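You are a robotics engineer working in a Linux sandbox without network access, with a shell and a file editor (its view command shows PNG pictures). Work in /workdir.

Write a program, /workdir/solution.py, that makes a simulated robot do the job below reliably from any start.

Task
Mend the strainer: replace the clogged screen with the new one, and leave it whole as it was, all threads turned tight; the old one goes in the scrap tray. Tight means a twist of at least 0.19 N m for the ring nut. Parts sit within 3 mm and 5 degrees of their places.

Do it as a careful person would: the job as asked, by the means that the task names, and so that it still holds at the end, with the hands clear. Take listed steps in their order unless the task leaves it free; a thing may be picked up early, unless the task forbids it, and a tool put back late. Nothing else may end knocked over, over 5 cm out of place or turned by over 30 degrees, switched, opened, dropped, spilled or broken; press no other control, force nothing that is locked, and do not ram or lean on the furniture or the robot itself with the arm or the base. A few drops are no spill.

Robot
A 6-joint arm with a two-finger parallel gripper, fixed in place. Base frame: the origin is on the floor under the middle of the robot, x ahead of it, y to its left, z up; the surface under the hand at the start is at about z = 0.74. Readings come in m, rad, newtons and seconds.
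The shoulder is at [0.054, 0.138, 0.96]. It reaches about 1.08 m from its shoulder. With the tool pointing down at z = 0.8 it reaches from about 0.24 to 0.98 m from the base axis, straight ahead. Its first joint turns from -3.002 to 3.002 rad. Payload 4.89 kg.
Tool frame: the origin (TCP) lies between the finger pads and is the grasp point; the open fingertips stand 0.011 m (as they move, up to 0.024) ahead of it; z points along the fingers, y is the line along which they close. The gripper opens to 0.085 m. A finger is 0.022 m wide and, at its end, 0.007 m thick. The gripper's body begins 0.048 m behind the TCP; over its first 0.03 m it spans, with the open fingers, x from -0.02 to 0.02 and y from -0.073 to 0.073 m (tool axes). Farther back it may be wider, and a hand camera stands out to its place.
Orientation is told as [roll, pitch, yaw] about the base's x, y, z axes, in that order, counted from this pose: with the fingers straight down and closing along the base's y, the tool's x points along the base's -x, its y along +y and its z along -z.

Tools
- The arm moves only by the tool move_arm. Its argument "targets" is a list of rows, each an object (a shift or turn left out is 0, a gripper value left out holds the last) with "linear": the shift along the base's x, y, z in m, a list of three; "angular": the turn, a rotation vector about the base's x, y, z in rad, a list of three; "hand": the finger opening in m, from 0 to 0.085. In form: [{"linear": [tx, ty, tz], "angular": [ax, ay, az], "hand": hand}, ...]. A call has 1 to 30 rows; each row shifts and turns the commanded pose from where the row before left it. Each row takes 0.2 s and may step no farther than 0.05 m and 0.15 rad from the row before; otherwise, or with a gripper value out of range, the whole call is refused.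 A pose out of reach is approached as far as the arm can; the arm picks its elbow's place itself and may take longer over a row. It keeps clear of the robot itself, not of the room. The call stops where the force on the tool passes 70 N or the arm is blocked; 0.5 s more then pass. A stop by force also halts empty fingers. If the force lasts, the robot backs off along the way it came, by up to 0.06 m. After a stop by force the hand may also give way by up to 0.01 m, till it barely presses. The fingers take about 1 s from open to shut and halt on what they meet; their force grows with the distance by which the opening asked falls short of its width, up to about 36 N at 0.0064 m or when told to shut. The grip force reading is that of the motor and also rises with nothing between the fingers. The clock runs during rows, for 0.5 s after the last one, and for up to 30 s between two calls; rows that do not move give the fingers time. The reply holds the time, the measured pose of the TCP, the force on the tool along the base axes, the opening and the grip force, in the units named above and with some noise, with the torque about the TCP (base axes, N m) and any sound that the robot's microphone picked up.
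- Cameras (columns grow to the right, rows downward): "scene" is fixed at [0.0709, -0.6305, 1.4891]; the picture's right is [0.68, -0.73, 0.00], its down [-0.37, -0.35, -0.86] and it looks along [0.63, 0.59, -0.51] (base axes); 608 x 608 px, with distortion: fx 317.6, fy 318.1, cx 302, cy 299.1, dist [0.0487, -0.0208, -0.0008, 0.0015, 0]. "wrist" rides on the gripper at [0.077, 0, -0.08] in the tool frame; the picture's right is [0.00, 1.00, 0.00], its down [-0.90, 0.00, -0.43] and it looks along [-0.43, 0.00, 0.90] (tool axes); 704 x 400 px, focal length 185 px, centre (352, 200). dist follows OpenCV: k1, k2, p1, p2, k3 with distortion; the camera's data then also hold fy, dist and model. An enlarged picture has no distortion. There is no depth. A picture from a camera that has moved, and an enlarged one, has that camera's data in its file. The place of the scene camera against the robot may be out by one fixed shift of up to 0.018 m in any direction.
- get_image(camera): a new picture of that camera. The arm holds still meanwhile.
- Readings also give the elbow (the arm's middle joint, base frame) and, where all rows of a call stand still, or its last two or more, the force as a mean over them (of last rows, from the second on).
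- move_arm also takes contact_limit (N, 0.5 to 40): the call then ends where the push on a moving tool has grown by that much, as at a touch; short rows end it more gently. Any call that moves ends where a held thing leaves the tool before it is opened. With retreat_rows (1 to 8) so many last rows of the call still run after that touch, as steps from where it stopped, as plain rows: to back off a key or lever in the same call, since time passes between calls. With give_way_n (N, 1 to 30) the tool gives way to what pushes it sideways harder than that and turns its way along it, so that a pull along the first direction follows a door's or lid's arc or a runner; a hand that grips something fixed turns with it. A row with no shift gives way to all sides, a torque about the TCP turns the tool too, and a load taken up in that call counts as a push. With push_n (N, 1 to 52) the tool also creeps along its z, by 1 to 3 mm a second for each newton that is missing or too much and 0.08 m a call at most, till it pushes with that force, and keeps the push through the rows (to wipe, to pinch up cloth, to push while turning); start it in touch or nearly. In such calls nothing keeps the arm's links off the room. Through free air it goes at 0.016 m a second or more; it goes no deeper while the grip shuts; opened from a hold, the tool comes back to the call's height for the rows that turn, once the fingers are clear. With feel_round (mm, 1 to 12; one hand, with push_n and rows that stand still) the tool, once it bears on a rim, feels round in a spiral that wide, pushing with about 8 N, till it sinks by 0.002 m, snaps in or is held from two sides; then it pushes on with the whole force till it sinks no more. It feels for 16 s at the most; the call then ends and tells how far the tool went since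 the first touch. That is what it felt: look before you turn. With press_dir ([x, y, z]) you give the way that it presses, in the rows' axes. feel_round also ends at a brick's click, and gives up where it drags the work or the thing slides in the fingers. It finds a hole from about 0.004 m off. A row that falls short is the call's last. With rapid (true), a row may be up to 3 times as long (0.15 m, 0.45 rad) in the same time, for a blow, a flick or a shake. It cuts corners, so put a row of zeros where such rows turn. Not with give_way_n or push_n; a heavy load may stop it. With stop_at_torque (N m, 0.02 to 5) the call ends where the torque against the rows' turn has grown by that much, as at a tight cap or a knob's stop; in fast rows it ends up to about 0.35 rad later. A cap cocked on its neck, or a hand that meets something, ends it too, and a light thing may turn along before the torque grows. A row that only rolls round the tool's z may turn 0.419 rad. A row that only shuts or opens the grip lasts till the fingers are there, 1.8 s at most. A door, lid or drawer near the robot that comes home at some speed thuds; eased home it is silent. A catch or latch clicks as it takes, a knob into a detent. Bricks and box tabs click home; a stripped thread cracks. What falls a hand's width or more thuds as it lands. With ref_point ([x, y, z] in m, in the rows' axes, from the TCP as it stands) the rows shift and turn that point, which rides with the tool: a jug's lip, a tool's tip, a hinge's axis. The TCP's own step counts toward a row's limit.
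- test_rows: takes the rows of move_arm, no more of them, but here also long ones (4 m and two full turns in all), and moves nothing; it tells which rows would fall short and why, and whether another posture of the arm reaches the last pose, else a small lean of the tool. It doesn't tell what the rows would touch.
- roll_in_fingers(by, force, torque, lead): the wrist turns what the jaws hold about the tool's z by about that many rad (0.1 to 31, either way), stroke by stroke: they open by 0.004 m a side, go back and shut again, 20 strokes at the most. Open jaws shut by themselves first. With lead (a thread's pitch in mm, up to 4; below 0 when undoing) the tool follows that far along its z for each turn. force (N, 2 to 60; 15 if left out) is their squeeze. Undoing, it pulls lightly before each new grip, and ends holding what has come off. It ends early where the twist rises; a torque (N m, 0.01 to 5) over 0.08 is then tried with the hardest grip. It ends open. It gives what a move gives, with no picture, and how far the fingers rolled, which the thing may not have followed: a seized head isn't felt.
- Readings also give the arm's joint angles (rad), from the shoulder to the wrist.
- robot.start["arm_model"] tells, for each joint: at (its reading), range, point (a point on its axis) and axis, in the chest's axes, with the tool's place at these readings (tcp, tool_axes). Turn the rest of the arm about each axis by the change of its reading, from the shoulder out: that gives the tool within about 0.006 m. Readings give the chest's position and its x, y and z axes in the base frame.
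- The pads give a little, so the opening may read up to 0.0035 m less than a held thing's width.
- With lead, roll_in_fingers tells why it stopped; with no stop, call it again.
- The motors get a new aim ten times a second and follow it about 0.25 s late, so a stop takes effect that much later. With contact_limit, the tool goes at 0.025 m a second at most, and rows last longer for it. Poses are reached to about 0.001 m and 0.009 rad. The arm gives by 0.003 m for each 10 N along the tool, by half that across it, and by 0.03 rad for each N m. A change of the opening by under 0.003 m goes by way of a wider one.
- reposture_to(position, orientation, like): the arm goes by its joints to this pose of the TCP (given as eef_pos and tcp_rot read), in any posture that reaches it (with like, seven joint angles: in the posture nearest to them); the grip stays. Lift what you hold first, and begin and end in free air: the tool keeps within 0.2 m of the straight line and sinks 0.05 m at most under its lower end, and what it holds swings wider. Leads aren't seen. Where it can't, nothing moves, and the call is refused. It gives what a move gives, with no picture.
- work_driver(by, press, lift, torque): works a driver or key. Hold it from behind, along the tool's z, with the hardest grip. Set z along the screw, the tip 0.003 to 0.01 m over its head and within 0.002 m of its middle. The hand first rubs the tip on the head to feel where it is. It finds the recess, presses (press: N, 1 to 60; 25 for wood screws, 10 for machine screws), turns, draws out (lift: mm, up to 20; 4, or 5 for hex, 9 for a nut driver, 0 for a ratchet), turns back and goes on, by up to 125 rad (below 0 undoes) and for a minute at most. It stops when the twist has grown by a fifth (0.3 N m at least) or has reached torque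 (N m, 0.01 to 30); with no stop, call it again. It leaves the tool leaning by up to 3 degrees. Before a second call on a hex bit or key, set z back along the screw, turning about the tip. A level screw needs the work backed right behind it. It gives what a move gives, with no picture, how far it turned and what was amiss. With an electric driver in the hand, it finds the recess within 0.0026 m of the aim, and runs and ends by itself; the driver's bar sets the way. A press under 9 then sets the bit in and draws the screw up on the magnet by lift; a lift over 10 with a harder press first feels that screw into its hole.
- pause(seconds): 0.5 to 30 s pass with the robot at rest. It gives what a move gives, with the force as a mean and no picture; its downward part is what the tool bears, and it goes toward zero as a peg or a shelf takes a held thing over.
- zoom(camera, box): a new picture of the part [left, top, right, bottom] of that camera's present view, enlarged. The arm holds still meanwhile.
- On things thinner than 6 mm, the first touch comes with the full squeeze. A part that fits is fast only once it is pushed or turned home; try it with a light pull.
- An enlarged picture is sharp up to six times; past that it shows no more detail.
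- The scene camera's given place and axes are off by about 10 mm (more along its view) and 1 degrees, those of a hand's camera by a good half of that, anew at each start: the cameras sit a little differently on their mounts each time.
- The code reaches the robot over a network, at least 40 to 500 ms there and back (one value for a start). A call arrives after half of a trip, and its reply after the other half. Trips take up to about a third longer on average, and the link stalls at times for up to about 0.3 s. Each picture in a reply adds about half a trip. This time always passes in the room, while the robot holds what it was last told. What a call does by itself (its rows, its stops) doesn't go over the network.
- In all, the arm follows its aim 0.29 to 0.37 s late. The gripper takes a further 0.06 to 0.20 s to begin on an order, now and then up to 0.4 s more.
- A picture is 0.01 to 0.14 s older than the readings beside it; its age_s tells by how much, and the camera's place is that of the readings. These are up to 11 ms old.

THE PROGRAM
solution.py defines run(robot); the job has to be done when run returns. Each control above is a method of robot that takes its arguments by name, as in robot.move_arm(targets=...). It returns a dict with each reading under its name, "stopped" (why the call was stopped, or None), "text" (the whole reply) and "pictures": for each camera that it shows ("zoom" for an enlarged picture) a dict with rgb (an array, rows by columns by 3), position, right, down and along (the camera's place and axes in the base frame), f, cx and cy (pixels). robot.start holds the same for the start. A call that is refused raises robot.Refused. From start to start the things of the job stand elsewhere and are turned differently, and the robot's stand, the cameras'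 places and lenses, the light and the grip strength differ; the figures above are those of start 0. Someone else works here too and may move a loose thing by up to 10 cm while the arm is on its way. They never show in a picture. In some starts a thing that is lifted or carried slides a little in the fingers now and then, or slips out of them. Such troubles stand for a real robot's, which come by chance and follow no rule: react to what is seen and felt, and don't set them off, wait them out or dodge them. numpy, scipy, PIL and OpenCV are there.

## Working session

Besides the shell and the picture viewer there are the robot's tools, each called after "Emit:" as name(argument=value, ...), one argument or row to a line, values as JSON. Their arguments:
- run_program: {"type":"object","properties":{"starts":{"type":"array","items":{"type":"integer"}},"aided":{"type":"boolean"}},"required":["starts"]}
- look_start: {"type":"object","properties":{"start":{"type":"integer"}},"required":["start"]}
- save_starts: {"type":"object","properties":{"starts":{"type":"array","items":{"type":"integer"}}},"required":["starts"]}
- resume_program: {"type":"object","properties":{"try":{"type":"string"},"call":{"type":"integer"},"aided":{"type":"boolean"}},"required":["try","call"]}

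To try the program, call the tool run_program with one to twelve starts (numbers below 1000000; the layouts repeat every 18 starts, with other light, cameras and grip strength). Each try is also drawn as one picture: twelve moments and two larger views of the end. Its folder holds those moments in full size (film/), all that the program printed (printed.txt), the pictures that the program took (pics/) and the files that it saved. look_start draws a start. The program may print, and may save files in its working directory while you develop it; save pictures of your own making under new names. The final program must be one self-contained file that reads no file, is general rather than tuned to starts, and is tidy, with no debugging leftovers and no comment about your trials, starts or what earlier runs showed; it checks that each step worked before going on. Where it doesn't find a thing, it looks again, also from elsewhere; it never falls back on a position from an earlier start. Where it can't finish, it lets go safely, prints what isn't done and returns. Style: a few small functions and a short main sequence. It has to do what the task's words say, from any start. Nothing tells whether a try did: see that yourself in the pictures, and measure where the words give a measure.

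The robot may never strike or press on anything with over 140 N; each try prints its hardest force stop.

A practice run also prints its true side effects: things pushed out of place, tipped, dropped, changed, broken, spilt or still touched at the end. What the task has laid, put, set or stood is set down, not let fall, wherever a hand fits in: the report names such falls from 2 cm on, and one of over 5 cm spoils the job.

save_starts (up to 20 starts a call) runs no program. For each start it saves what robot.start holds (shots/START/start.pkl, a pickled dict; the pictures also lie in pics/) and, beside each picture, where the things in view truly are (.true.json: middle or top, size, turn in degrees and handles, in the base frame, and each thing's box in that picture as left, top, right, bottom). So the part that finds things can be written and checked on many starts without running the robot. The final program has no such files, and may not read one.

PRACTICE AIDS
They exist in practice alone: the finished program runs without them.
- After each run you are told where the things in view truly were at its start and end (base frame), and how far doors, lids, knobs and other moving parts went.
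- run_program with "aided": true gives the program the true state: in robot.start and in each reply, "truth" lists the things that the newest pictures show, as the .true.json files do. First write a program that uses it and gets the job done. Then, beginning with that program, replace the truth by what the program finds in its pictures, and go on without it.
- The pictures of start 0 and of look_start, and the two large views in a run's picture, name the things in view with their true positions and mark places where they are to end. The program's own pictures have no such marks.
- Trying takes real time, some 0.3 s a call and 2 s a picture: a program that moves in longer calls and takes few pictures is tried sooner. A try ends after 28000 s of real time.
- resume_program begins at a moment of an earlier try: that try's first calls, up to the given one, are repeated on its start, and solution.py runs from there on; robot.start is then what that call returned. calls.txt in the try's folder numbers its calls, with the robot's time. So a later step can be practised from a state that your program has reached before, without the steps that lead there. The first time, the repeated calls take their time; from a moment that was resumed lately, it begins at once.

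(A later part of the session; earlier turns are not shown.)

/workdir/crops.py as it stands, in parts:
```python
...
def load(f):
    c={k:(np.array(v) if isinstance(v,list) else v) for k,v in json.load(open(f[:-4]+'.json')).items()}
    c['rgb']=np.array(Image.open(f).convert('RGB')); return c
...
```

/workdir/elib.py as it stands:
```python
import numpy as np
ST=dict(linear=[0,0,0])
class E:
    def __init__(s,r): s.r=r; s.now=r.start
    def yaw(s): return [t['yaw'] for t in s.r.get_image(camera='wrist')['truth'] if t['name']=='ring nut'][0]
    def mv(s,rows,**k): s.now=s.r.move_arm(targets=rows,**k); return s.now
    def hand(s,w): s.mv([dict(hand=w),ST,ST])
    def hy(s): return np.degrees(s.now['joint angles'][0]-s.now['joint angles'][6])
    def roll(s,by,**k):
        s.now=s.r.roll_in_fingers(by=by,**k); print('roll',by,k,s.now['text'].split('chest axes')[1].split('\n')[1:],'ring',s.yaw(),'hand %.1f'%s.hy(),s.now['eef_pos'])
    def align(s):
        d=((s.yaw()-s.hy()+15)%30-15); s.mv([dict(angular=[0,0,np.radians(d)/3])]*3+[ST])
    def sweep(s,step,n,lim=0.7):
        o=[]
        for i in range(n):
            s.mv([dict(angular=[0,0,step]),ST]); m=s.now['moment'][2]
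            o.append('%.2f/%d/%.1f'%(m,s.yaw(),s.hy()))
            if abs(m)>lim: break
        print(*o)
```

```bash
cd /workdir; head -28 runs/021_start55/printed.txt | cut -c1-170; python3 -c "
import pickle
s=pickle.load(open('shots/0/start.pkl','rb')) 
print(s['arm_model'])"; grep -n "twist\|!! yaw" runs/019_start5*/log.txt | cut -c1-600
```

```text
[0.6635, 0.5216, 0.8322] -13.0 -118.20119313548884
gripped -13.0 -133.21268736791637 0.0571 29.0
0 M [0.0, 0.0, 0.13] F [1.0, 0.2, 0.0] w 0.0571 ring -14.0 [0.663, 0.522, 0.811] hand -133.9 []
1 M [-0.04, -0.01, 0.19] F [0.0, -0.4, -0.2] w 0.0571 ring -15.0 [0.663, 0.522, 0.811] hand -135.1 []
2 M [0.0, 0.01, 0.18] F [-0.4, 0.2, -0.3] w 0.0571 ring -17.0 [0.663, 0.522, 0.811] hand -136.3 []
3 M [0.02, 0.02, 0.2] F [0.7, -0.3, -0.1] w 0.0571 ring -18.0 [0.663, 0.522, 0.811] hand -137.4 []
4 M [-0.01, -0.05, 0.2] F [-0.2, 1.0, -0.3] w 0.0571 ring -19.0 [0.663, 0.522, 0.811] hand -138.6 []
5 M [0.04, 0.01, 0.23] F [0.0, 1.0, 0.1] w 0.0571 ring -20.0 [0.663, 0.522, 0.811] hand -139.6 []
6 M [0.0, -0.01, 0.25] F [1.0, -0.1, 0.5] w 0.0571 ring -21.0 [0.663, 0.522, 0.811] hand -140.7 []
7 M [-0.02, 0.01, 0.26] F [-0.5, 0.4, -0.3] w 0.0571 ring -22.0 [0.663, 0.522, 0.811] hand -141.7 []
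8 M [-0.01, 0.0, 0.3] F [0.6, -0.4, -0.1] w 0.0571 ring -23.0 [0.663, 0.522, 0.811] hand -142.7 []
9 M [-0.03, 0.0, 0.29] F [-0.3, -0.3, -1.0] w 0.0571 ring -24.0 [0.663, 0.522, 0.811] hand -143.8 []
10 M [-0.29, -0.27, 0.01] F [-4.7, 4.9, 0.3] w 0.0571 ring -25.0 [0.663, 0.522, 0.811] hand -144.7 []
11 M [-0.25, -0.12, -0.04] F [-1.1, 2.9, 0.0] w 0.0571 ring -25.0 [0.663, 0.522, 0.811] hand -144.8 []
12 M [-0.28, -0.11, -0.02] F [-4.8, 6.0, 0.6] w 0.0571 ring -25.0 [0.663, 0.522, 0.811] hand -144.7 []
13 M [-0.17, -0.08, -0.02] F [-5.6, 6.9, 1.0] w 0.0571 ring -25.0 [0.663, 0.522, 0.811] hand -144.6 []
14 M [-0.34, -0.2, 0.07] F [-7.7, 12.0, 1.3] w 0.0572 ring -25.0 [0.663, 0.522, 0.811] hand -145.0 []
15 M [-0.27, -0.19, 0.02] F [-7.5, 10.7, 0.1] w 0.0572 ring -25.0 [0.663, 0.522, 0.811] hand -145.0 []
16 M [-0.21, -0.13, 0.02] F [-8.0, 16.5, 0.7] w 0.0572 ring -25.0 [0.663, 0.522, 0.811] hand -145.2 []
17 M [-0.23, -0.16, 0.02] F [-7.7, 17.1, 0.2] w 0.0572 ring -25.0 [0.663, 0.522, 0.811] hand -145.2 []
18 M [-0.14, -0.22, 0.04] F [-10.7, 20.4, -0.2] w 0.0572 ring -25.0 [0.663, 0.522, 0.811] hand -145.3 []
19 M [-0.14, -0.21, 0.04] F [-10.0, 20.3, 1.1] w 0.0572 ring -25.0 [0.663, 0.522, 0.811] hand -145.3 []
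20 M [-0.19, -0.14, 0.05] F [-11.2, 23.8, 0.0] w 0.0572 ring -25.0 [0.663, 0.522, 0.811] hand -145.5 []
21 M [-0.14, -0.15, 0.0] F [-11.5, 23.7, -0.9] w 0.0572 ring -25.0 [0.663, 0.522, 0.811] hand -145.6 []
22 M [-0.11, -0.13, 0.08] F [-12.8, 27.9, 0.2] w 0.0572 ring -25.0 [0.663, 0.522, 0.811] hand -145.7 []
23 M [-0.08, -0.09, 0.01] F [-12.8, 26.8, -0.7] w 0.0572 ring -25.0 [0.663, 0.522, 0.811] hand -145.7 []
24 M [-0.03, -0.19, 0.05] F [-15.8, 30.4, 0.5] w 0.0572 ring -25.0 [0.663, 0.522, 0.811] hand -145.9 []
25 M [-0.04, -0.16, 0.06] F [-16.0, 30.8, 0.0] w 0.0572 ring -25.0 [0.663, 0.522, 0.811] hand -145.9 []
{'at': [0.04433, -0.01414, 0.0, 1.66539, 1.65143, 1.5708, 0.04416], 'range': [[-2.96706, 2.96706], [-1.65806, 1.95477], [0.0, 0.0], [0.03491, 2.86234], [-1.15192, 4.76475], [-2.96706, 2.96706], [-3.05433, 3.05433]], 'point': [[0.06, 0.0, 0.0], [0.0539, 0.1379, 0.0], [0.0539, 0.1379, 0.0], [0.0537, 0.0067, 0.425], [0.444, 0.024, 0.3934], [0.4384, 0.1509, 0.3934], [0.5383, 0.1553, 0.2935]], 'axis': [[0.0, 0.0, 1.0], [-0.0443, 0.999, 0.0], [0.0, 0.0, 0.0], [-0.0443, 0.999, 0.0], [0.0443, -0.999, 0.0], [-0.999, -0.0443, -0.0001], [0.0001, 0.0, -1.0]], 'slides': [False, False, False, False, False, False, False], 'tcp': [0.5383, 0.1553, 0.1514], 'tool_axes': [[-1.0, -0.0001, -0.0001], [-0.0001, 1.0, 0.0], [0.0001, 0.0, -1.0]]}
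runs/019_start50/log.txt:100:319 roll_in_fingers 847.6 [0.5568, 0.4866, 0.8321] [-0.005, 0.01, -0.063] [-0.4, -0.4, 0.1] 0.0705 the twist at the wrist rose to the torque asked for ['fingers rolled: 1.065', 'strokes: 3']
runs/019_start50/log.txt:107:!! yaw -109.0 -109.0 [0.09, 0.13, -0.32] 37.6
runs/019_start50/log.txt:108:!! twist 0.10/-109/-0.1 0.05/-109/-0.5 0.13/-109/-0.8 0.21/-109/-1.3 0.04/-109/-2.0 0.07/-109/-2.4 0.13/-109/-2.8 0.03/-109/-3.2 -0.10/-109/-3.7 -0.09/-109/-4.3 0.07/-109/-4.8 -0.01/-109/-5.2 0.11/-108/-5.9 0.08/-108/-6.4
runs/019_start50/log.txt:109:!! twist -0.32/-108/-6.6 -0.04/-108/-6.2 -0.22/-108/-5.8 -0.05/-108/-5.2 0.22/-108/-5.0 -0.30/-108/-4.3 -0.14/-108/-3.6 0.01/-108/-3.2 0.00/-108/-2.7 0.22/-108/-2.1 0.04/-108/-1.7 -0.00/-108/-1.2 0.12/-108/-0.8 -0.13/-108/-0.5 0.18/-108/0.1 0.05/-108/0.7 0.25/-108/1.1 0.24/-108/1.6 0.22/-108/2.2 0.30/-108/2.6 0.11/-108/2.8 0.25/-108/3.4 0.24/-108/3.9 -0.11/-108/4.4
runs/019_start51/log.txt:100:316 roll_in_fingers 743.8 [0.6998, 0.5584, 0.833] [-0.007, 0.0, 0.811] [0.2, -0.9, -0.6] 0.071 the twist at the wrist rose to the torque asked for ['fingers rolled: 0.297', 'strokes: 2']
runs/019_start51/log.txt:107:!! yaw -44.0 -44.0 [0.23, 0.32, -0.03] 30.3
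runs/019_start51/log.txt:108:!! twist 0.22/-45/-0.1 0.27/-45/-0.5 0.29/-45/-0.9 0.29/-46/-1.4 0.22/-46/-2.0 0.19/-46/-2.4 0.29/-46/-2.9 0.24/-46/-3.0 0.27/-46/-3.8 0.15/-47/-4.3 0.19/-47/-4.6 0.28/-47/-5.1 0.20/-47/-5.8 0.20/-47/-6.0
runs/019_start51/log.txt:109:!! twist 0.16/-47/-6.2 -0.21/-47/-6.2 -0.30/-46/-5.8 -0.33/-46/-5.4 -0.30/-46/-5.0 -0.30/-45/-4.7 -0.32/-45/-4.1 -0.32/-44/-3.7 -0.33/-44/-3.3 -0.34/-43/-2.7 -0.34/-43/-2.3 -0.35/-43/-1.9 -0.30/-42/-1.5 -0.33/-42/-0.8 -0.35/-41/-0.4 -0.29/-41/0.1 -0.28/-40/0.7 -0.04/-39/1.6 0.01/-39/2.1 -0.03/-38/2.4 0.01/-38/3.0 -0.01/-37/3.4 0.01/-36/3.9 -0.02/-36/4.4
runs/019_start55/log.txt:100:315 roll_in_fingers 708.1 [0.6631, 0.5224, 0.8318] [-0.014, 0.01, 1.639] [0.4, -1.2, 0.4] 0.0705 the twist at the wrist rose to the torque asked for ['fingers rolled: 0.454', 'strokes: 2']
runs/019_start55/log.txt:107:!! yaw -40.0 -40.0 [0.0, 0.02, 0.01] 29.5
runs/019_start55/log.txt:108:!! twist -0.01/-41/-0.3 0.01/-41/-0.9 -0.01/-41/-0.8 0.02/-41/-1.4 0.12/-41/-1.6 0.44/-42/-1.9 0.40/-42/-2.2 0.36/-42/-2.7 0.36/-42/-3.1 0.34/-42/-3.5 0.30/-42/-4.2 0.28/-42/-4.7 0.31/-42/-5.3 0.27/-42/-5.8
runs/019_start55/log.txt:109:!! twist 0.02/-41/-5.8 -0.23/-41/-5.8 -0.02/-40/-4.8 -0.01/-39/-4.8 0.01/-39/-3.9 -0.04/-38/-3.5 0.02/-37/-2.9 -0.02/-36/-2.4 0.02/-35/-2.0 0.00/-34/-1.5 -0.01/-34/-1.5 -0.05/-33/-0.7 -0.01/-32/-0.2 -0.01/-31/0.3 -0.01/-31/0.8 -0.00/-30/1.3 -0.04/-30/1.3 -0.01/-29/1.8 -0.03/-29/2.3 -0.02/-28/2.8 -0.02/-28/3.3 -0.02/-27/3.8 0.02/-27/4.3 -0.01/-26/4.8
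runs/019_start56/log.txt:100:316 roll_in_fingers 774.4 [0.6281, 0.628, 0.8316] [0.0, 0.002, -0.124] [0.2, 0.8, 0.9] 0.0704 the twist at the wrist rose to the torque asked for ['fingers rolled: 1.065', 'strokes: 3']
runs/019_start56/log.txt:107:!! yaw -91.0 -91.0 [0.06, 0.21, 0.08] 27.7
runs/019_start56/log.txt:108:!! twist 0.15/-91/-0.3 0.13/-91/-0.8 0.00/-91/-1.3 0.05/-92/-1.8 0.07/-92/-2.3 -0.00/-92/-2.7 0.08/-93/-3.3 0.27/-93/-3.8 -0.13/-93/-3.9 -0.18/-94/-4.2 0.07/-94/-4.7 0.01/-95/-5.2 -0.11/-95/-5.7 0.27/-95/-6.0
runs/019_start56/log.txt:109:!! twist 0.26/-95/-6.1 0.09/-95/-5.9 -0.08/-95/-5.4 -0.02/-94/-5.1 -0.09/-94/-4.5 0.00/-93/-4.0 0.08/-93/-3.7 -0.01/-92/-3.0 0.08/-92/-2.5 0.04/-91/-2.1 0.12/-91/-1.5 0.05/-90/-1.1 -0.05/-90/-0.5 -0.09/-89/-0.1 -0.02/-89/0.4 -0.06/-89/0.9 0.07/-88/1.3 0.02/-88/1.8 0.04/-87/2.3 0.04/-87/2.8 0.02/-86/2.9 0.04/-86/3.3 0.07/-86/3.8 0.01/-85/4.2
runs/019_start57/log.txt:100:314 roll_in_fingers 732.7 [0.5925, 0.6635, 0.8325] [0.002, -0.004, 1.839] [-0.6, -1.0, 0.9] 0.0714 the twist at the wrist rose to the torque asked for ['fingers rolled: 0.506', 'strokes: 2']
runs/019_start57/log.txt:107:!! yaw -41.0 -41.0 [-0.02, -0.01, 0.03] 24.5
runs/019_start57/log.txt:108:!! twist 0.17/-41/-0.3 0.10/-41/-0.6 0.27/-41/-1.0 0.18/-41/-1.3 0.17/-41/-1.9 0.18/-41/-2.3 0.22/-41/-2.7 0.20/-41/-3.4 0.14/-41/-3.7 0.21/-41/-4.5 0.18/-41/-5.0 0.16/-41/-5.2 0.14/-41/-5.7 0.09/-41/-6.2
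runs/019_start57/log.txt:109:!! twist 0.01/-41/-6.3 -0.24/-41/-6.3 -0.32/-41/-6.0 -0.33/-40/-5.6 -0.33/-40/-4.9 -0.31/-39/-4.5 -0.33/-39/-4.1 -0.28/-39/-3.7 -0.31/-38/-3.3 -0.30/-38/-2.8 0.00/-37/-1.8 -0.01/-36/-1.2 0.00/-35/-0.7 -0.01/-34/-0.3 -0.02/-33/0.2 0.00/-32/0.7 0.02/-31/1.2 -0.02/-31/1.7 -0.01/-30/2.2 0.01/-29/2.8 -0.02/-29/2.8 -0.02/-28/3.3 -0.02/-27/3.8 -0.04/-26/4.2
runs/019_start58/log.txt:100:315 roll_in_fingers 700.0 [0.4512, 0.5927, 0.832] [0.002, 0.003, 1.388] [0.1, 0.5, -0.4] 0.0708 the twist at the wrist rose to the torque asked for ['fingers rolled: 0.89', 'strokes: 2']
runs/019_start58/log.txt:107:!! yaw -55.0 -55.0 [0.0, 0.04, 0.04] 29.4
runs/019_start58/log.txt:108:!! twist 0.26/-55/-0.2 0.56/-55/-0.3
runs/019_start58/log.txt:109:!! twist 0.32/-55/-0.3 0.01/-55/-0.2 -0.14/-55/-0.0 -0.14/-55/0.3 -0.09/-55/0.9 -0.10/-55/1.3 -0.13/-55/1.7 -0.11/-55/2.3 -0.12/-55/2.7 -0.11/-55/3.0 -0.12/-55/3.4 -0.24/-55/3.9 -0.25/-55/4.1 0.00/-54/5.2 -0.00/-53/5.7 -0.01/-53/6.2 -0.04/-52/6.8 0.00/-52/7.3 -0.01/-51/7.7 -0.04/-51/8.2 0.01/-50/8.6 -0.01/-50/8.7 -0.06/-50/9.2 -0.01/-49/9.7
```

```bash
cd /workdir; cat > e8.py <<'EOF'
def run(robot):
    e=E(robot); print(e.now['eef_pos'],e.yaw(),e.hy(),e.now['joint angles'])
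    e.hand(0.085)
    e.mv([dict(angular=[0,0,np.radians(120)/20])]*20+[ST])
    e.align(); e.hand(0); print('gripped',e.yaw(),e.hy(),e.now['gripper_width'],e.now['gripper_force'])
    def sweep(step,n):
        o=[]
        for i in range(n):
            r=e.mv([dict(angular=[0,0,step]),ST,ST])
            x=r['text'].split('chest axes')[-1].split('\n')[1:]
            o.append('%.2f/%d/%.1f%s'%(r['moment'][2],e.yaw(),e.hy(),x if x else ''))
            if abs(r['moment'][2])>0.7: break
        print(*o)
    sweep(-0.025,28)
    sweep(0.025,40)
    sweep(-0.025,40)
EOF
cat elib.py e8.py > solution.py
```

```text
(no output)
```

Emit:
resume_program(
  try="runs/019_start55",
  call=314,
  aided=true,
)

```text
start 55: the program ran to its end; ended at 857 s after 223 calls; force stops 0; side effects: filter ring is still touched; picture: runs/022_start55/film.png
truly, at the start (base frame, m): new screen middle [0.523, 0.464, 0.776], turned -163.0 degrees; strainer bowl middle [0.663, 0.522, 0.844], turned -45.0 degrees; ring nut middle [0.663, 0.522, 0.811], turned -45.0 degrees; clogged screen middle [0.663, 0.522, 0.832], turned -45.0 degrees; scrap tray top [0.868, 0.246, 0.744], turned -45.0 degrees
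truly, at the end (base frame, m): new screen middle [0.663, 0.523, 0.832], turned -164.0 degrees; strainer bowl middle [0.663, 0.522, 0.844], turned -44.0 degrees; ring nut middle [0.663, 0.522, 0.811], turned -36.0 degrees; clogged screen middle [0.865, 0.243, 0.78], turned -38.0 degrees; leaflet middle [0.906, 0.663, 0.873], turned -52.0 degrees; scrap tray middle [0.868, 0.246, 0.755], turned -45.0 degrees
[0.6635, 0.5216, 0.8322] -13.0 -118.20119313548884 [0.541, 0.887, 0.0, 1.086, 1.953, 1.56, 2.604]
gripped -13.0 -13.006141949469686 0.0569 29.7
0.15/-15/-14.2 0.14/-16/-15.8 0.19/-17/-16.9 0.21/-19/-18.3 0.16/-20/-20.0 0.27/-21/-21.2 0.24/-23/-22.7 0.26/-24/-24.1 0.02/-26/-25.8 0.03/-27/-27.2 0.02/-29/-28.7 0.09/-30/-30.3 0.05/-32/-31.7 0.04/-33/-33.2 0.05/-35/-34.7 0.03/-36/-35.9 0.64/-36/-36.4 0.58/-36/-37.8 0.47/-36/-39.6 0.45/-36/-40.8 0.42/-36/-42.4 0.43/-36/-43.7 0.31/-36/-45.2 0.16/-36/-47.0 0.20/-36/-48.7 0.20/-36/-49.9 0.70/-36/-50.7 0.97/-36/-51.6
0.30/-36/-51.6 -0.35/-36/-51.2 0.01/-33/-49.0 -0.04/-32/-47.6 -0.02/-30/-46.0 -0.01/-29/-44.8 -0.02/-28/-43.2 -0.03/-26/-41.6 -0.07/-25/-40.4 -0.25/-24/-39.5 -0.25/-22/-37.7 -0.24/-21/-36.6 -0.22/-20/-35.0 -0.21/-18/-33.4 -0.20/-17/-32.3 -0.17/-15/-30.5 -0.19/-14/-29.2 -0.16/-13/-27.9 -0.12/-11/-26.4 -0.08/-10/-24.9 -0.11/-8/-23.4 0.00/-7/-22.0 -0.05/-5/-20.5 -0.05/-4/-19.0 0.01/-2/-17.5 -0.02/-1/-16.1 -0.02/1/-14.5 0.00/2/-13.1 -0.06/3/-11.8 -0.02/5/-10.2 0.00/6/-8.9 -0.03/8/-7.4 -0.02/9/-6.0 -0.03/11/-4.6 -0.04/12/-3.3 -0.03/14/-1.8 -0.04/15/-0.3 -0.06/17/1.3 -0.05/18/2.4 -0.02/19/3.9
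0.05/18/2.7 0.03/17/1.2 0.04/15/-0.2 0.06/14/-1.6 0.02/12/-3.0 0.04/11/-4.4 0.05/10/-5.9 0.04/8/-7.2 0.03/7/-8.8 0.01/5/-10.2 0.05/4/-11.7 0.02/2/-13.0 0.05/1/-14.5 0.04/0/-15.9 0.02/-2/-17.3 0.03/-3/-18.8 0.03/-5/-20.2 0.07/-6/-21.5 0.05/-7/-22.9 0.11/-9/-24.3 0.10/-10/-25.6 0.16/-12/-27.1 0.13/-13/-28.3 0.16/-14/-29.7 0.21/-16/-31.6 0.18/-17/-32.7 0.22/-19/-34.3 0.24/-20/-35.4 0.26/-22/-37.2 0.27/-23/-38.2 0.27/-24/-39.7 0.07/-26/-41.8 0.03/-28/-43.2 0.04/-29/-44.4 0.05/-30/-45.9 0.04/-32/-47.3 0.05/-33/-48.7 0.06/-35/-50.1 0.05/-36/-51.6 0.77/-36/-51.6
```

```bash
cd /workdir; grep -n roll runs/019_start55/calls.txt; grep -n "roll\|take_out" runs/019_start55/log.txt | cut -c1-250; cat shots/0/pics/000_wrist.true.json 2>/dev/null | head -60 || ls shots/0
```

```text
61:61 139.1 s roll_in_fingers
63:63 187.9 s roll_in_fingers
313:313 683.3 s roll_in_fingers
315:315 708.1 s roll_in_fingers
18:> 43 take_out ring nut
21:61 roll_in_fingers 139.1 [0.6631, 0.5218, 0.8382] [-0.005, -0.005, -3.056] [0.2, 0.3, -0.3] 0.0711  ['fingers rolled: -11.886', 'strokes: 6']
22:63 roll_in_fingers 187.9 [0.6634, 0.5217, 0.8409] [-0.007, -0.007, -3.053] [-0.8, 0.0, 0.2] 0.0566 it has come off its thread and is still held ['fingers rolled: -9.425', 'strokes: 4']
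31:> 76 take_out bowl
41:> 106 take_out clogged screen
99:313 roll_in_fingers 683.3 [0.6628, 0.5214, 0.8336] [0.017, 0.002, -2.002] [0.1, -0.5, -0.4] 0.0705  ['fingers rolled: 18.5', 'strokes: 7']
100:315 roll_in_fingers 708.1 [0.6631, 0.5224, 0.8318] [-0.014, 0.01, 1.639] [0.4, -1.2, 0.4] 0.0705 the twist at the wrist rose to the torque asked for ['fingers rolled: 0.454', 'strokes: 2']
{"time_s": 0.0, "things": [{"name": "new screen", "centre": [0.456, 0.656, 0.776], "size": [0.024, 0.024, 0.072], "yaw": 133.0, "tilt": 0, "foot_top_z": [0.74, 0.812], "box": [575, 103, 632, 118]}, {"name": "strainer bowl", "centre": [0.663, 0.522, 0.844], "size": [0.046, 0.046, 0.064], "yaw": -45.0, "tilt": 0, "foot_top_z": [0.812, 0.876], "box": [506, 203, 544, 231]}, {"name": "ring nut", "centre": [0.663, 0.522, 0.811], "size": [0.057, 0.057, 0.02], "yaw": -45.0, "tilt": 0, "foot_top_z": [0.801, 0.821], "box": [495, 196, 527, 221]}, {"name": "clogged screen", "centre": [0.663, 0.522, 0.832], "size": [0.024, 0.024, 0.072], "yaw": -45.0, "tilt": 0, "foot_top_z": [0.796, 0.868], "box": [505, 205, 538, 227]}, {"name": "scrap tray", "top": [0.868, 0.246, 0.744], "size": [0.124, 0.104], "yaw": -45.0}]}
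```

```bash
cd /workdir; cat > e9.py <<'EOF'
def run(robot):
    e=E(robot); print(e.now['eef_pos'],e.yaw(),e.hy(),e.now['joint angles'])
    e.hand(0.085)
    e.align(); e.hand(0); print('gripped',e.yaw(),e.hy(),e.now['gripper_width'],e.now['gripper_force'])
    def sweep(step,n):
        o=[]
        for i in range(n):
            r=e.mv([dict(angular=[0,0,step]),ST,ST])
            x=r['text'].split('chest axes')[-1].split('\n')[1:]
            o.append('%.2f/%d/%.1f%s'%(r['moment'][2],e.yaw(),e.hy(),x if x else ''))
            if abs(r['moment'][2])>0.6: break
        print(*o)
    sweep(0.025,45)
    sweep(-0.025,70)
    sweep(0.025,30)
EOF
cat elib.py e9.py > solution.py
```

```text
(no output)
```

Emit:
resume_program(
  try="runs/019_start55",
  call=60,
  aided=true,
)

```text
start 55: the program ran to its end; ended at 269 s after 268 calls; force stops 0; side effects: filter ring is still touched; picture: runs/023_start55/film.png
truly, at the start (base frame, m): new screen middle [0.523, 0.464, 0.776], turned -163.0 degrees; strainer bowl middle [0.663, 0.522, 0.844], turned -45.0 degrees; ring nut middle [0.663, 0.522, 0.811], turned -45.0 degrees; clogged screen middle [0.663, 0.522, 0.832], turned -45.0 degrees; scrap tray top [0.868, 0.246, 0.744], turned -45.0 degrees
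truly, at the end (base frame, m): new screen middle [0.523, 0.464, 0.776], turned -163.0 degrees; strainer bowl middle [0.663, 0.522, 0.844], turned -45.0 degrees; ring nut middle [0.663, 0.522, 0.812], turned -3.0 degrees; clogged screen middle [0.663, 0.522, 0.832], turned -45.0 degrees; leaflet middle [0.906, 0.663, 0.873], turned -52.0 degrees; scrap tray middle [0.868, 0.246, 0.755], turned -45.0 degrees
[0.6633, 0.5218, 0.8315] -45.0 44.80529957923038 [0.545, 0.878, 0.0, 1.108, 1.988, 1.569, -0.237]
gripped -45.0 44.80529957923038 0.0567 29.5
-0.35/-44/45.7 -0.36/-43/47.2 -0.34/-41/48.3 -0.34/-40/49.8 -0.35/-38/51.2 -0.30/-37/52.8 -0.29/-35/54.4 -0.28/-34/55.8 -0.26/-32/57.5 -0.26/-31/58.6 -0.22/-29/60.3 -0.20/-28/61.5 -0.17/-27/63.0 -0.17/-25/64.5 -0.15/-24/66.2 -0.12/-22/67.6 -0.12/-21/69.0 -0.07/-19/70.3 -0.06/-18/71.7 -0.07/-16/73.3 -0.06/-15/74.9 -0.09/-13/76.3 -0.05/-12/77.6 -0.05/-11/79.1 -0.04/-9/80.4 -0.08/-8/81.8 -0.04/-6/83.3 -0.03/-5/84.9 -0.03/-4/86.1 -0.06/-2/87.7 -0.05/-1/88.9 -0.03/1/90.5 -0.03/2/91.9 -0.02/4/93.5 -0.06/5/94.7 -0.03/6/96.3 -0.04/8/97.9 -0.05/9/99.1 -0.03/11/100.6 -0.01/12/101.9 -0.01/14/103.4 -0.02/15/104.9 -0.06/16/106.2 -0.03/18/107.7 0.00/19/108.9
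0.04/18/107.8 0.05/17/106.4 0.01/15/105.0 0.05/14/103.6 0.07/12/102.2 0.07/11/100.8 0.04/10/99.4 0.01/8/98.0 0.05/7/96.6 0.03/5/94.9 0.06/4/93.5 0.05/2/92.1 0.03/1/90.6 0.06/0/89.4 0.04/-2/87.9 0.04/-3/86.5 0.03/-5/85.1 0.03/-6/83.7 0.04/-8/82.2 0.06/-9/80.8 0.08/-10/79.4 0.04/-12/78.0 0.03/-13/76.5 0.04/-15/75.1 0.09/-16/73.7 0.06/-18/72.0 0.07/-19/70.7 0.12/-20/69.4 0.12/-22/68.1 0.12/-23/66.7 0.15/-25/65.1 0.14/-26/64.0 0.18/-27/62.5 0.20/-29/61.0 0.28/-30/59.7 0.21/-32/58.1 0.28/-33/56.6 0.25/-34/55.5 0.29/-36/54.0 0.33/-37/52.5 0.22/-39/51.0 0.31/-40/49.4 0.36/-41/48.2 0.31/-43/46.6 0.39/-44/45.4 0.35/-45/44.1 0.54/-45/43.2 0.49/-45/41.5 0.44/-45/39.7 0.41/-45/38.4 0.35/-45/37.0 0.33/-45/35.5 0.22/-45/33.7 0.21/-45/32.3 0.23/-45/31.1 0.69/-45/30.3
0.08/-45/30.3 -0.36/-44/31.2 -0.32/-43/32.6 -0.33/-41/34.0 -0.35/-40/35.4 -0.35/-38/37.0 -0.32/-37/38.4 -0.30/-35/39.9 -0.27/-34/41.7 -0.26/-33/42.8 -0.17/-31/44.7 -0.23/-29/46.0 -0.22/-28/47.0 -0.17/-26/48.8 -0.14/-25/50.1 -0.14/-23/51.9 -0.10/-22/53.2 -0.10/-21/54.5 -0.10/-19/55.9 -0.05/-18/57.5 -0.07/-16/59.0 -0.05/-15/60.5 -0.02/-13/61.9 0.02/-12/63.4 -0.02/-11/64.7 -0.03/-9/66.2 -0.01/-7/67.7 -0.05/-6/68.9 -0.05/-5/70.3 -0.02/-3/71.9
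```

```bash
cd /workdir; cat > e10.py <<'EOF'
def run(robot):
    e=E(robot); print(e.now['eef_pos'],e.yaw(),e.hy(),e.now['joint angles'])
    e.hand(0.085)
    d=e.now['joint angles'][6]
    e.mv([dict(angular=[0,0,d/25])]*25+[ST])
    e.align(); e.hand(0); print('gripped',e.yaw(),e.hy(),e.now['gripper_width'],e.now['gripper_force'])
    def sweep(step,n):
        o=[]
        for i in range(n):
            r=e.mv([dict(angular=[0,0,step]),ST,ST])
            x=r['text'].split('chest axes')[-1].split('\n')[1:]
            o.append('%d:%.2f%s'%(e.yaw(),r['moment'][2],x if x else ''))
            if abs(r['moment'][2])>0.48: break
        print(*o)
    sweep(-0.035,60)
    sweep(0.035,30)
    print([t for t in robot.get_image(camera='wrist')['truth'] if t['name'] in('ring nut','strainer bowl','new screen')])
EOF
cat elib.py e10.py > solution.py; for s in 50 51 56 57 58; do grep roll runs/019_start$s/log.txt | cut -c1-200| tail -2; done
```

```text
317 roll_in_fingers 820.8 [0.5572, 0.4864, 0.8333] [-0.009, -0.009, -1.985] [0.2, 0.1, -0.1] 0.0705  ['fingers rolled: 18.5', 'strokes: 7']
319 roll_in_fingers 847.6 [0.5568, 0.4866, 0.8321] [-0.005, 0.01, -0.063] [-0.4, -0.4, 0.1] 0.0705 the twist at the wrist rose to the torque asked for ['fingers rolled: 1.065', 'strokes: 3']
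314 roll_in_fingers 719.7 [0.698, 0.5563, 0.8336] [0.004, 0.007, -2.009] [-0.4, -0.3, 0.4] 0.071  ['fingers rolled: 18.5', 'strokes: 7']
316 roll_in_fingers 743.8 [0.6998, 0.5584, 0.833] [-0.007, 0.0, 0.811] [0.2, -0.9, -0.6] 0.071 the twist at the wrist rose to the torque asked for ['fingers rolled: 0.297', 'strokes: 2']
314 roll_in_fingers 748.4 [0.628, 0.6282, 0.8328] [-0.007, 0.0, -1.995] [0.4, 0.3, -0.2] 0.0713  ['fingers rolled: 18.5', 'strokes: 7']
316 roll_in_fingers 774.4 [0.6281, 0.628, 0.8316] [0.0, 0.002, -0.124] [0.2, 0.8, 0.9] 0.0704 the twist at the wrist rose to the torque asked for ['fingers rolled: 1.065', 'strokes: 3']
312 roll_in_fingers 709.0 [0.5925, 0.6632, 0.8348] [0.005, -0.004, -1.82] [-0.2, -0.4, 0.3] 0.0714  ['fingers rolled: 18.326', 'strokes: 7']
314 roll_in_fingers 732.7 [0.5925, 0.6635, 0.8325] [0.002, -0.004, 1.839] [-0.6, -1.0, 0.9] 0.0714 the twist at the wrist rose to the torque asked for ['fingers rolled: 0.506', 'strokes: 2']
313 roll_in_fingers 675.3 [0.4512, 0.5927, 0.8329] [0.0, -0.01, -1.831] [-0.8, -0.1, 0.3] 0.0713  ['fingers rolled: 18.326', 'strokes: 7']
315 roll_in_fingers 700.0 [0.4512, 0.5927, 0.832] [0.002, 0.003, 1.388] [0.1, 0.5, -0.4] 0.0708 the twist at the wrist rose to the torque asked for ['fingers rolled: 0.89', 'strokes: 2']
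```

Emit:
resume_program(
  try="runs/019_start51",
  call=315,
  aided=true,
)

```text
start 51: the program ran to its end; ended at 826 s after 122 calls; force stops 0; side effects: filter ring is still touched; picture: runs/024_start51/film.png
truly, at the start (base frame, m): new screen middle [0.587, 0.41, 0.776], turned -18.0 degrees; strainer bowl middle [0.699, 0.557, 0.844], turned -45.0 degrees; ring nut middle [0.699, 0.557, 0.811], turned -45.0 degrees; clogged screen middle [0.699, 0.557, 0.832], turned -45.0 degrees; scrap tray top [0.904, 0.281, 0.744], turned -45.0 degrees
truly, at the end (base frame, m): new screen middle [0.699, 0.557, 0.832], turned -18.0 degrees; strainer bowl middle [0.699, 0.557, 0.844], turned -45.0 degrees; ring nut middle [0.699, 0.557, 0.812], turned -16.0 degrees; clogged screen middle [0.9, 0.277, 0.78], turned -45.0 degrees; scrap tray top [0.904, 0.281, 0.744], turned -45.0 degrees; leaflet middle [0.786, 0.786, 0.873], turned -38.0 degrees; scrap tray middle [0.904, 0.281, 0.755], turned -45.0 degrees
[0.7007, 0.5584, 0.8329] -23.0 -113.96130545152073 [0.557, 1.019, 0.0, 0.833, 1.852, 1.567, 2.546]
gripped -23.0 36.84118622691194 0.0568 28.7
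-25:0.02 -27:-0.02 -29:0.04 -31:-0.05 -33:0.01 -35:-0.03 -37:-0.01 -39:-0.02 -41:0.00 -43:0.06 -45:-0.02 -47:0.04 -49:0.01 -51:-0.06 -53:0.00 -55:0.04 -57:0.05 -59:0.06 -61:0.01 -63:0.06 -65:0.00 -67:0.05 -69:0.05 -71:0.04 -73:0.05 -75:0.16 -75:0.61
-75:-0.14 -72:-0.05 -70:0.03 -69:-0.04 -66:-0.03 -65:-0.01 -62:-0.03 -61:0.00 -58:-0.03 -56:0.00 -55:-0.03 -52:-0.03 -50:-0.04 -48:-0.06 -46:-0.02 -44:-0.03 -42:0.01 -40:-0.03 -38:-0.08 -36:-0.06 -34:-0.03 -32:0.02 -30:0.03 -28:0.01 -26:-0.06 -24:-0.07 -22:-0.04 -20:-0.01 -18:-0.04 -16:-0.07
[{'name': 'new screen', 'centre': [0.699, 0.557, 0.832], 'size': [0.024, 0.024, 0.072], 'yaw': -18.0, 'tilt': 0, 'foot_top_z': [0.796, 0.868]}, {'name': 'strainer bowl', 'centre': [0.699, 0.557, 0.844], 'size': [0.046, 0.046, 0.064], 'yaw': -45.0, 'tilt': 0, 'foot_top_z': [0.812, 0.876]}, {'name': 'ring nut', 'centre': [0.699, 0.557, 0.812], 'size': [0.057, 0.057, 0.02], 'yaw': -16.0, 'tilt': 0, 'foot_top_z': [0.802, 0.822]}]
```

```bash
cd /workdir; cat >> elib.py <<'EOF'
    def centre(s):
        s.hand(0.085); d=s.now['joint angles'][6]
        s.mv([dict(angular=[0,0,d/25])]*25+[ST]); s.align(); s.hand(0); print('gripped',s.yaw(),'%.1f'%s.hy(),s.now['gripper_width'],s.now['gripper_force'],s.now['eef_pos'])
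    def sw(s,step,n,lim=0.48,lead=True):
        o=[]
        for i in range(n):
            r=s.mv([dict(angular=[0,0,step],linear=[0,0,lead*step*0.003/2/np.pi]),ST,ST])
            x=r['text'].split('chest axes')[-1].split('\n')[1:]
            o.append('%d:%.2f%s'%(s.yaw(),r['moment'][2],x if x else ''))
            if abs(r['moment'][2])>lim: break
        print(*o, 'F',r['contact_force'])
EOF
cat > e10.py <<'EOF'
def run(robot):
    e=E(robot); print(e.now['eef_pos'],e.yaw(),e.hy(),e.now['joint angles'])
    e.centre()
    e.sw(0.07,25)
    e.sw(-0.07,26)
    e.roll(4,force=20,lead=3,torque=0.3)
    e.centre()
    e.sw(0.035,30)
    e.sw(-0.035,60)
    e.sw(0.035,40)
EOF
cat elib.py e10.py > solution.py
```

```text
(no output)
```

Emit:
resume_program(
  try="runs/019_start51",
  call=315,
  aided=true,
)

```text
start 51: the program ran to its end; ended at 1009 s after 317 calls; force stops 0; side effects: filter ring is still touched; picture: runs/025_start51/film.png
truly, at the start (base frame, m): new screen middle [0.587, 0.41, 0.776], turned -18.0 degrees; strainer bowl middle [0.699, 0.557, 0.844], turned -45.0 degrees; ring nut middle [0.699, 0.557, 0.811], turned -45.0 degrees; clogged screen middle [0.699, 0.557, 0.832], turned -45.0 degrees; scrap tray top [0.904, 0.281, 0.744], turned -45.0 degrees
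truly, at the end (base frame, m): new screen middle [0.699, 0.557, 0.832], turned -18.0 degrees; strainer bowl middle [0.699, 0.557, 0.844], turned -45.0 degrees; ring nut middle [0.699, 0.557, 0.812], turned 6.0 degrees; clogged screen middle [0.9, 0.277, 0.78], turned -45.0 degrees; scrap tray top [0.904, 0.281, 0.744], turned -45.0 degrees; leaflet middle [0.786, 0.786, 0.873], turned -38.0 degrees; scrap tray middle [0.904, 0.281, 0.755], turned -45.0 degrees
[0.7007, 0.5584, 0.8329] -23.0 -113.96130545152073 [0.557, 1.019, 0.0, 0.833, 1.852, 1.567, 2.546]
gripped -23.0 37.0 0.0569 29.7 [0.7002, 0.5584, 0.8328]
-19:-0.03 -15:-0.01 -11:0.00 -7:0.00 -3:0.00 1:-0.06 5:0.03 9:-0.05 13:-0.01 17:-0.01 21:-0.02 25:-0.10 29:-0.05 33:-0.09 37:-0.06 41:-0.05 45:-0.06 49:-0.05 53:-0.05 58:-0.01 61:-0.08 65:-0.05 69:-0.06 73:-0.05 77:-0.05 F [-10.2, 0.9, 4.4]
73:0.01 69:0.07 65:0.02 61:0.01 57:0.08 53:0.02 49:0.02 45:0.05 41:0.05 37:0.05 33:0.03 29:0.05 25:0.02 21:0.05 17:0.05 13:0.04 9:0.03 5:0.03 1:0.02 -3:-0.03 -7:0.06 -11:-0.03 -15:0.04 -19:-0.04 -23:0.01 -27:0.01 F [-0.6, -0.8, 0.2]
roll 4 {'force': 20, 'lead': 3, 'torque': 0.3} ['fingers rolled: 0.873', 'strokes: 2', 'stopped: the twist at the wrist rose to the torque asked for'] ring -75.0 hand 29.5 [0.6991, 0.5575, 0.8326]
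gripped -75.0 44.9 0.057 29.1 [0.6986, 0.5571, 0.8322]
-73:-0.07 -70:0.04 -68:0.01 -67:-0.06 -65:0.05 -63:-0.03 -61:-0.03 -58:0.02 -56:-0.03 -54:-0.05 -52:-0.01 -51:-0.06 -48:-0.03 -47:-0.01 -45:-0.02 -42:-0.04 -40:-0.05 -39:-0.05 -37:-0.03 -35:0.06 -33:-0.01 -31:-0.04 -29:-0.05 -27:-0.04 -25:-0.07 -23:-0.03 -21:-0.07 -19:-0.03 -17:-0.04 -15:-0.04 F [-4.3, -3.2, -0.4]
-17:0.02 -18:0.02 -20:0.03 -22:0.07 -24:0.04 -26:0.04 -29:0.03 -31:0.00 -32:0.04 -34:0.06 -36:0.06 -38:0.08 -40:0.05 -42:0.05 -45:0.04 -47:0.05 -49:0.04 -51:0.04 -52:0.04 -54:0.04 -56:0.07 -59:0.05 -61:0.04 -63:0.01 -65:0.05 -67:0.00 -69:0.08 -71:0.03 -73:-0.06 -74:0.54 F [-2.9, 1.1, 1.0]
-73:-0.36 -71:-0.01 -69:-0.01 -67:-0.02 -65:-0.06 -63:-0.07 -61:-0.08 -58:-0.05 -57:-0.02 -54:0.01 -53:0.01 -51:-0.05 -49:0.01 -47:0.00 -45:-0.06 -43:-0.03 -41:-0.05 -39:0.00 -37:-0.04 -35:-0.01 -33:-0.06 -31:-0.04 -29:-0.04 -27:-0.05 -25:-0.02 -23:-0.03 -21:-0.02 -19:-0.07 -17:-0.05 -15:-0.01 -13:-0.04 -10:-0.08 -8:-0.02 -6:-0.07 -4:-0.05 -2:-0.05 0:-0.06 2:-0.03 4:-0.05 6:-0.05 F [-2.8, 1.4, -0.5]
```

```bash
cd /workdir; cat > e11.py <<'EOF'
def run(robot):
    e=E(robot); p0=np.array(e.now['eef_pos']); print(p0,e.yaw(),e.hy(),e.now['joint angles'])
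    def goto(dz):
        d=p0+[0,0,dz]-np.array(e.now['eef_pos']); e.mv([dict(linear=(d/5).tolist())]*5+[ST])
    def law():
        e.hand(0.085); goto(0.0005); e.centre(); e.sw(-0.035,70); e.sw(0.035,22); e.sw(-0.035,30)
    e.roll(-7,force=20,lead=-3)
    e.roll(6,force=20,lead=3,torque=0.3)
    law()
    e.roll(-12,force=20,lead=-3)
    e.roll(-12,force=20,lead=-3)
    e.roll(18.85,force=20,lead=3,torque=0.3)
    law()
EOF
cat elib.py e11.py > solution.py
```

```text
(no output)
```

Emit:
resume_program(
  try="runs/019_start55",
  call=60,
  aided=true,
)

```text
start 55: the program ran to its end; ended at 618 s after 421 calls; force stops 0; side effects: filter ring is still touched; picture: runs/026_start55/film.png
truly, at the start (base frame, m): new screen middle [0.523, 0.464, 0.776], turned -163.0 degrees; strainer bowl middle [0.663, 0.522, 0.844], turned -45.0 degrees; ring nut middle [0.663, 0.522, 0.811], turned -45.0 degrees; clogged screen middle [0.663, 0.522, 0.832], turned -45.0 degrees; scrap tray top [0.868, 0.246, 0.744], turned -45.0 degrees
truly, at the end (base frame, m): new screen middle [0.523, 0.464, 0.776], turned -163.0 degrees; strainer bowl middle [0.663, 0.522, 0.844], turned -45.0 degrees; ring nut middle [0.663, 0.522, 0.813], turned 176.0 degrees; clogged screen middle [0.663, 0.522, 0.832], turned -45.0 degrees; scrap tray top [0.868, 0.246, 0.744], turned -45.0 degrees; leaflet middle [0.906, 0.663, 0.873], turned -52.0 degrees; scrap tray middle [0.868, 0.246, 0.755], turned -45.0 degrees
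, 0.8321]
11:0.04 9:0.05 7:0.02 5:0.07 3:0.03 1:0.03 -1:0.05 -3:0.04 -5:0.04 -7:0.03 -9:0.03 -11:0.04 -13:0.04 -15:0.06 -17:0.03 -19:0.06 -21:0.08 -23:0.15 -25:0.14 -27:0.18 -29:0.21 -31:0.25 -33:0.21 -34:0.25 -36:0.28 -39:0.34 -41:0.33 -42:0.35 -44:0.31 -45:0.57 F [0.6, -0.7, 0.1]
-45:-0.30 -43:-0.34 -41:-0.34 -39:-0.35 -37:-0.30 -35:-0.25 -33:-0.24 -31:-0.23 -29:-0.22 -26:-0.17 -25:-0.15 -23:-0.10 -20:-0.12 -18:-0.06 -17:-0.05 -14:-0.06 -12:-0.04 -10:-0.05 -8:-0.04 -6:-0.05 -4:-0.04 -2:-0.01 F [1.4, -0.2, -0.3]
-4:0.04 -6:0.01 -8:0.06 -10:0.06 -12:0.01 -14:0.04 -16:0.06 -18:0.06 -20:0.07 -22:0.09 -24:0.14 -26:0.21 -28:0.21 -30:0.22 -32:0.23 -34:0.26 -36:0.31 -38:0.26 -39:0.33 -41:0.32 -43:0.34 -45:0.43 -45:0.53 F [1.0, -0.4, 0.3]
roll -12 {'force': 20, 'lead': -3} ['fingers rolled: -12.008', 'strokes: 6'] ring -77.0 hand 129.5 [0.6631, 0.5223, 0.8384]
roll -12 {'force': 20, 'lead': -3} ['fingers rolled: -7.156', 'strokes: 3', 'stopped: it has come off its thread and is still held'] ring -28.0 hand 179.0 [0.663, 0.5222, 0.847]
roll 18.85 {'force': 20, 'lead': 3, 'torque': 0.3} ['fingers rolled: 18.85', 'strokes: 7'] ring -28.0 hand -0.7 [0.6631, 0.5215, 0.8404]
gripped -28.0 32.1 0.0564 29.4 [0.6631, 0.5218, 0.8317]
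-30:0.05 -31:0.02 -33:0.02 -35:0.04 -37:0.03 -39:0.04 -41:0.04 -43:0.04 -45:0.05 -47:-0.01 -49:0.03 -51:0.04 -54:0.03 -56:0.04 -58:0.04 -59:0.02 -62:0.06 -64:0.03 -66:0.01 -68:0.07 -69:0.03 -71:0.02 -73:0.04 -75:0.05 -77:0.05 -79:0.04 -81:0.07 -83:0.02 -86:0.07 -88:0.03 -90:0.06 -92:0.04 -94:0.03 -95:0.04 -98:0.08 -100:0.05 -102:0.03 -104:0.08 -106:0.02 -108:0.04 -110:0.06 -112:0.06 -114:0.07 -116:0.02 -118:0.10 -120:0.02 -122:0.05 -124:0.06 -126:0.06 -128:0.08 -130:0.07 -132:0.06 -134:0.06 -136:0.05 -138:0.09 -140:0.06 -142:0.07 -144:0.06 -146:0.04 -148:0.04 -150:0.07 -152:0.07 -154:0.04 -156:0.01 -158:0.06 -160:0.06 -162:0.09 -164:0.08 -166:0.03 -168:0.07 F [-1.0, 0.0, -3.1]
-166:0.00 -164:-0.05 -162:-0.02 -160:-0.04 -158:-0.03 -156:-0.03 -154:-0.04 -152:-0.02 -150:-0.02 -148:-0.02 -146:-0.05 -144:0.00 -142:-0.03 -140:-0.08 -138:0.00 -136:-0.03 -134:-0.04 -132:-0.05 -130:-0.03 -128:-0.02 -126:-0.05 -124:-0.07 F [-0.7, -0.2, -3.4]
-126:0.07 -128:0.00 -130:0.05 -132:0.05 -134:0.09 -136:0.02 -138:0.06 -140:0.04 -142:0.06 -144:0.05 -146:0.05 -148:0.07 -150:0.04 -152:0.08 -154:0.04 -156:0.01 -158:0.07 -160:0.08 -162:0.06 -164:0.03 -166:0.07 -168:0.08 -170:0.07 -172:0.06 -174:0.05 -176:0.07 -178:0.04 180:0.07 178:0.04 176:0.05 F [-0.8, 0.3, -5.0]
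```

```bash
cd /workdir; cat > e11.py <<'EOF'
def run(robot):
    e=E(robot); p0=np.array(e.now['eef_pos'])
    def goto(dz,**k):
        d=p0+[0,0,dz]-np.array(e.now['eef_pos']); e.mv([dict(linear=(d/8).tolist())]*8+[ST],**k)
    def law():
        e.hand(0.085); goto(0.0005); e.centre(); e.sw(-0.035,10); e.sw(0.052,15); e.sw(-0.052,20)
    for turn in (0,0.6,-0.9):
        for i in range(4):
            e.roll(-12,force=20,lead=-3)
            if e.now['stopped']: break
        e.hand(0); goto(0.02)
        d=e.now['joint angles'][6]
        d=np.radians((-45-e.yaw()+180)%360-180)+turn
        if e.now['joint angles'][6]-d>3: d+=2*np.pi
        if e.now['joint angles'][6]-d<-3: d-=2*np.pi
        e.mv([dict(angular=[0,0,d/25])]*25+[ST])
        goto(0.003,contact_limit=4); print('set on',e.yaw(),e.now['eef_pos'],e.now['stopped'])
        e.hand(0.085); goto(0.0095)
        e.roll(18.85,force=20,lead=3,torque=0.3)
        for i in range(3):
            if e.now['stopped']: break
            goto(0.0005); e.roll(4,force=20,lead=3,torque=0.3)
        law()
EOF
cat elib.py e11.py > solution.py
```

```text
(no output)
```

Emit:
resume_program(
  try="runs/019_start55",
  call=60,
  aided=true,
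)

```text
start 55: the program ran to its end; ended at 929 s after 283 calls; force stops 0; side effects: filter ring is still touched; picture: runs/027_start55/film.png
truly, at the start (base frame, m): new screen middle [0.523, 0.464, 0.776], turned -163.0 degrees; strainer bowl middle [0.663, 0.522, 0.844], turned -45.0 degrees; ring nut middle [0.663, 0.522, 0.811], turned -45.0 degrees; clogged screen middle [0.663, 0.522, 0.832], turned -45.0 degrees; scrap tray top [0.868, 0.246, 0.744], turned -45.0 degrees
truly, at the end (base frame, m): new screen middle [0.523, 0.464, 0.776], turned -163.0 degrees; strainer bowl middle [0.663, 0.522, 0.844], turned -45.0 degrees; ring nut middle [0.663, 0.522, 0.811], turned -98.0 degrees; clogged screen middle [0.663, 0.522, 0.832], turned -45.0 degrees; scrap tray top [0.868, 0.246, 0.744], turned -45.0 degrees; leaflet middle [0.906, 0.663, 0.873], turned -52.0 degrees; scrap tray middle [0.868, 0.246, 0.755], turned -45.0 degrees
0.41 -46:1.09 F [-0.5, -0.2, -0.1]
roll -12 {'force': 20, 'lead': -3} ['fingers rolled: -12.008', 'strokes: 6'] ring -79.0 hand 145.7 [0.6634, 0.522, 0.8392]
roll -12 {'force': 20, 'lead': -3} ['fingers rolled: -6.981', 'strokes: 3', 'stopped: it has come off its thread and is still held'] ring -39.0 hand 185.6 [0.6633, 0.5217, 0.8475]
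set on -9.0 [0.6635, 0.5218, 0.8424] stopped in row 6: the force on the tool changed by as much as was asked; the commanded pose now lies on the row's line, as far along as the tool got
roll 18.85 {'force': 20, 'lead': 3, 'torque': 0.3} ['fingers rolled: 15.359', 'strokes: 6'] ring -169.0 hand -124.1 [0.6631, 0.5214, 0.8353]
roll 4 {'force': 20, 'lead': 3, 'torque': 0.3} ['fingers rolled: 3.176', 'strokes: 4', 'stopped: the twist at the wrist rose to the torque asked for'] ring -9.0 hand 36.0 [0.6636, 0.5221, 0.8305]
gripped -9.0 20.9 0.0568 29.4 [0.6636, 0.522, 0.8323]
-10:0.59 F [-0.7, -0.2, 0.6]
-9:-0.34 -6:-0.37 -3:-0.31 0:-0.26 3:-0.26 6:-0.19 9:-0.19 12:-0.12 15:-0.09 18:-0.05 22:-0.02 24:-0.03 28:-0.03 31:-0.05 33:-0.06 F [-0.4, -0.3, 3.0]
31:0.03 28:0.04 25:0.04 22:0.05 19:0.06 16:0.11 13:0.13 10:0.18 7:0.18 4:0.22 1:0.25 -2:0.30 -5:0.38 -7:0.33 -10:0.49 F [-0.5, 0.1, 0.0]
roll -12 {'force': 20, 'lead': -3} ['fingers rolled: -12.008', 'strokes: 6'] ring -42.0 hand 167.1 [0.6627, 0.5219, 0.8389]
roll -12 {'force': 20, 'lead': -3} ['fingers rolled: -9.774', 'strokes: 4', 'stopped: it has come off its thread and is still held'] ring 159.0 hand 187.3 [0.6634, 0.522, 0.8495]
set on -97.0 [0.6631, 0.5219, 0.843] stopped in row 6: the force on the tool changed by as much as was asked; the commanded pose now lies on the row's line, as far along as the tool got
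roll 18.85 {'force': 20, 'lead': 3, 'torque': 0.3} ['fingers rolled: 16.581', 'strokes: 6'] ring 35.0 hand -117.1 [0.6632, 0.5218, 0.8334]
roll 4 {'force': 20, 'lead': 3, 'torque': 0.3} ['fingers rolled: 2.234', 'strokes: 3', 'stopped: the twist at the wrist rose to the torque asked for'] ring -90.0 hand -15.2 [0.6633, 0.5218, 0.8315]
gripped -90.0 29.9 0.0569 29.1 [0.663, 0.5216, 0.8326]
-92:0.33 -94:0.33 -96:0.38 -98:0.43 -98:0.57 F [0.3, -1.2, -0.8]
-96:-0.35 -93:-0.33 -90:-0.21 -87:-0.23 -85:-0.22 -81:-0.21 -78:-0.17 -75:-0.11 -72:-0.05 -69:-0.05 -66:-0.03 -63:0.00 -60:-0.02 -57:-0.01 -54:-0.01 F [0.1, -0.6, 0.1]
-57:0.05 -60:0.03 -63:0.02 -66:0.00 -69:0.00 -72:0.08 -75:0.13 -77:0.17 -80:0.21 -83:0.24 -86:0.25 -89:0.27 -92:0.24 -95:0.29 -98:0.54 F [1.1, -0.1, 0.2]
```

```bash
cd /workdir; cat >> elib.py <<'EOF'
    def goto(s,p,**k):
        d=np.array(p)-np.array(s.now['eef_pos']); n=int(np.linalg.norm(d)/0.004)+3; s.mv([dict(linear=(d/n).tolist())]*n+[ST],**k)
    def tr(s):
        print([(t['name'],t['centre'],t['yaw'],t['tilt']) for t in s.r.get_image(camera='wrist')['truth'] if t['name'] in('ring nut','strainer bowl','new screen')])
    def wrist0(s):
        s.hand(0.085); d=s.now['joint angles'][6]; s.mv([dict(angular=[0,0,d/25])]*25+[ST])
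EOF
cat > e12.py <<'EOF'
def run(robot):
    e=E(robot); p0=np.array([0.6633,0.5218,0.832])
    def law():
        e.hand(0.085); e.goto(p0+[0,0,0.002])
        for i in range(3):
            e.now=robot.roll_in_fingers(by=7,force=20,lead=3,torque=0.3)
            if e.now['stopped']: break
            e.goto(p0)
        print('stop at',e.yaw())
        e.hand(0.085); e.goto(p0); e.centre(); e.sw(-0.035,20); e.sw(0.035,18); e.tr()
    def loosen():
        e.now=robot.roll_in_fingers(by=-5,force=20,lead=-3); e.wrist0(); e.goto(p0+[0,0,0.028]); e.hand(0)
    print('A: grip only'); loosen(); law()
    print('B: turn bowl'); loosen(); e.mv([dict(angular=[0,0,0.05])]*5+[ST]); law()
    print('C: press bowl'); loosen(); e.mv([dict(linear=[0,0,-0.001])]*6+[ST],contact_limit=15); print(e.now['contact_force']); law()
    print('D: shift bowl'); loosen(); e.mv([dict(linear=[0.0005,0,0])]*6+[ST],contact_limit=5); print(e.now['contact_force'],e.now['eef_pos']); law()
EOF
cat elib.py e12.py > solution.py
```

```text
(no output)
```

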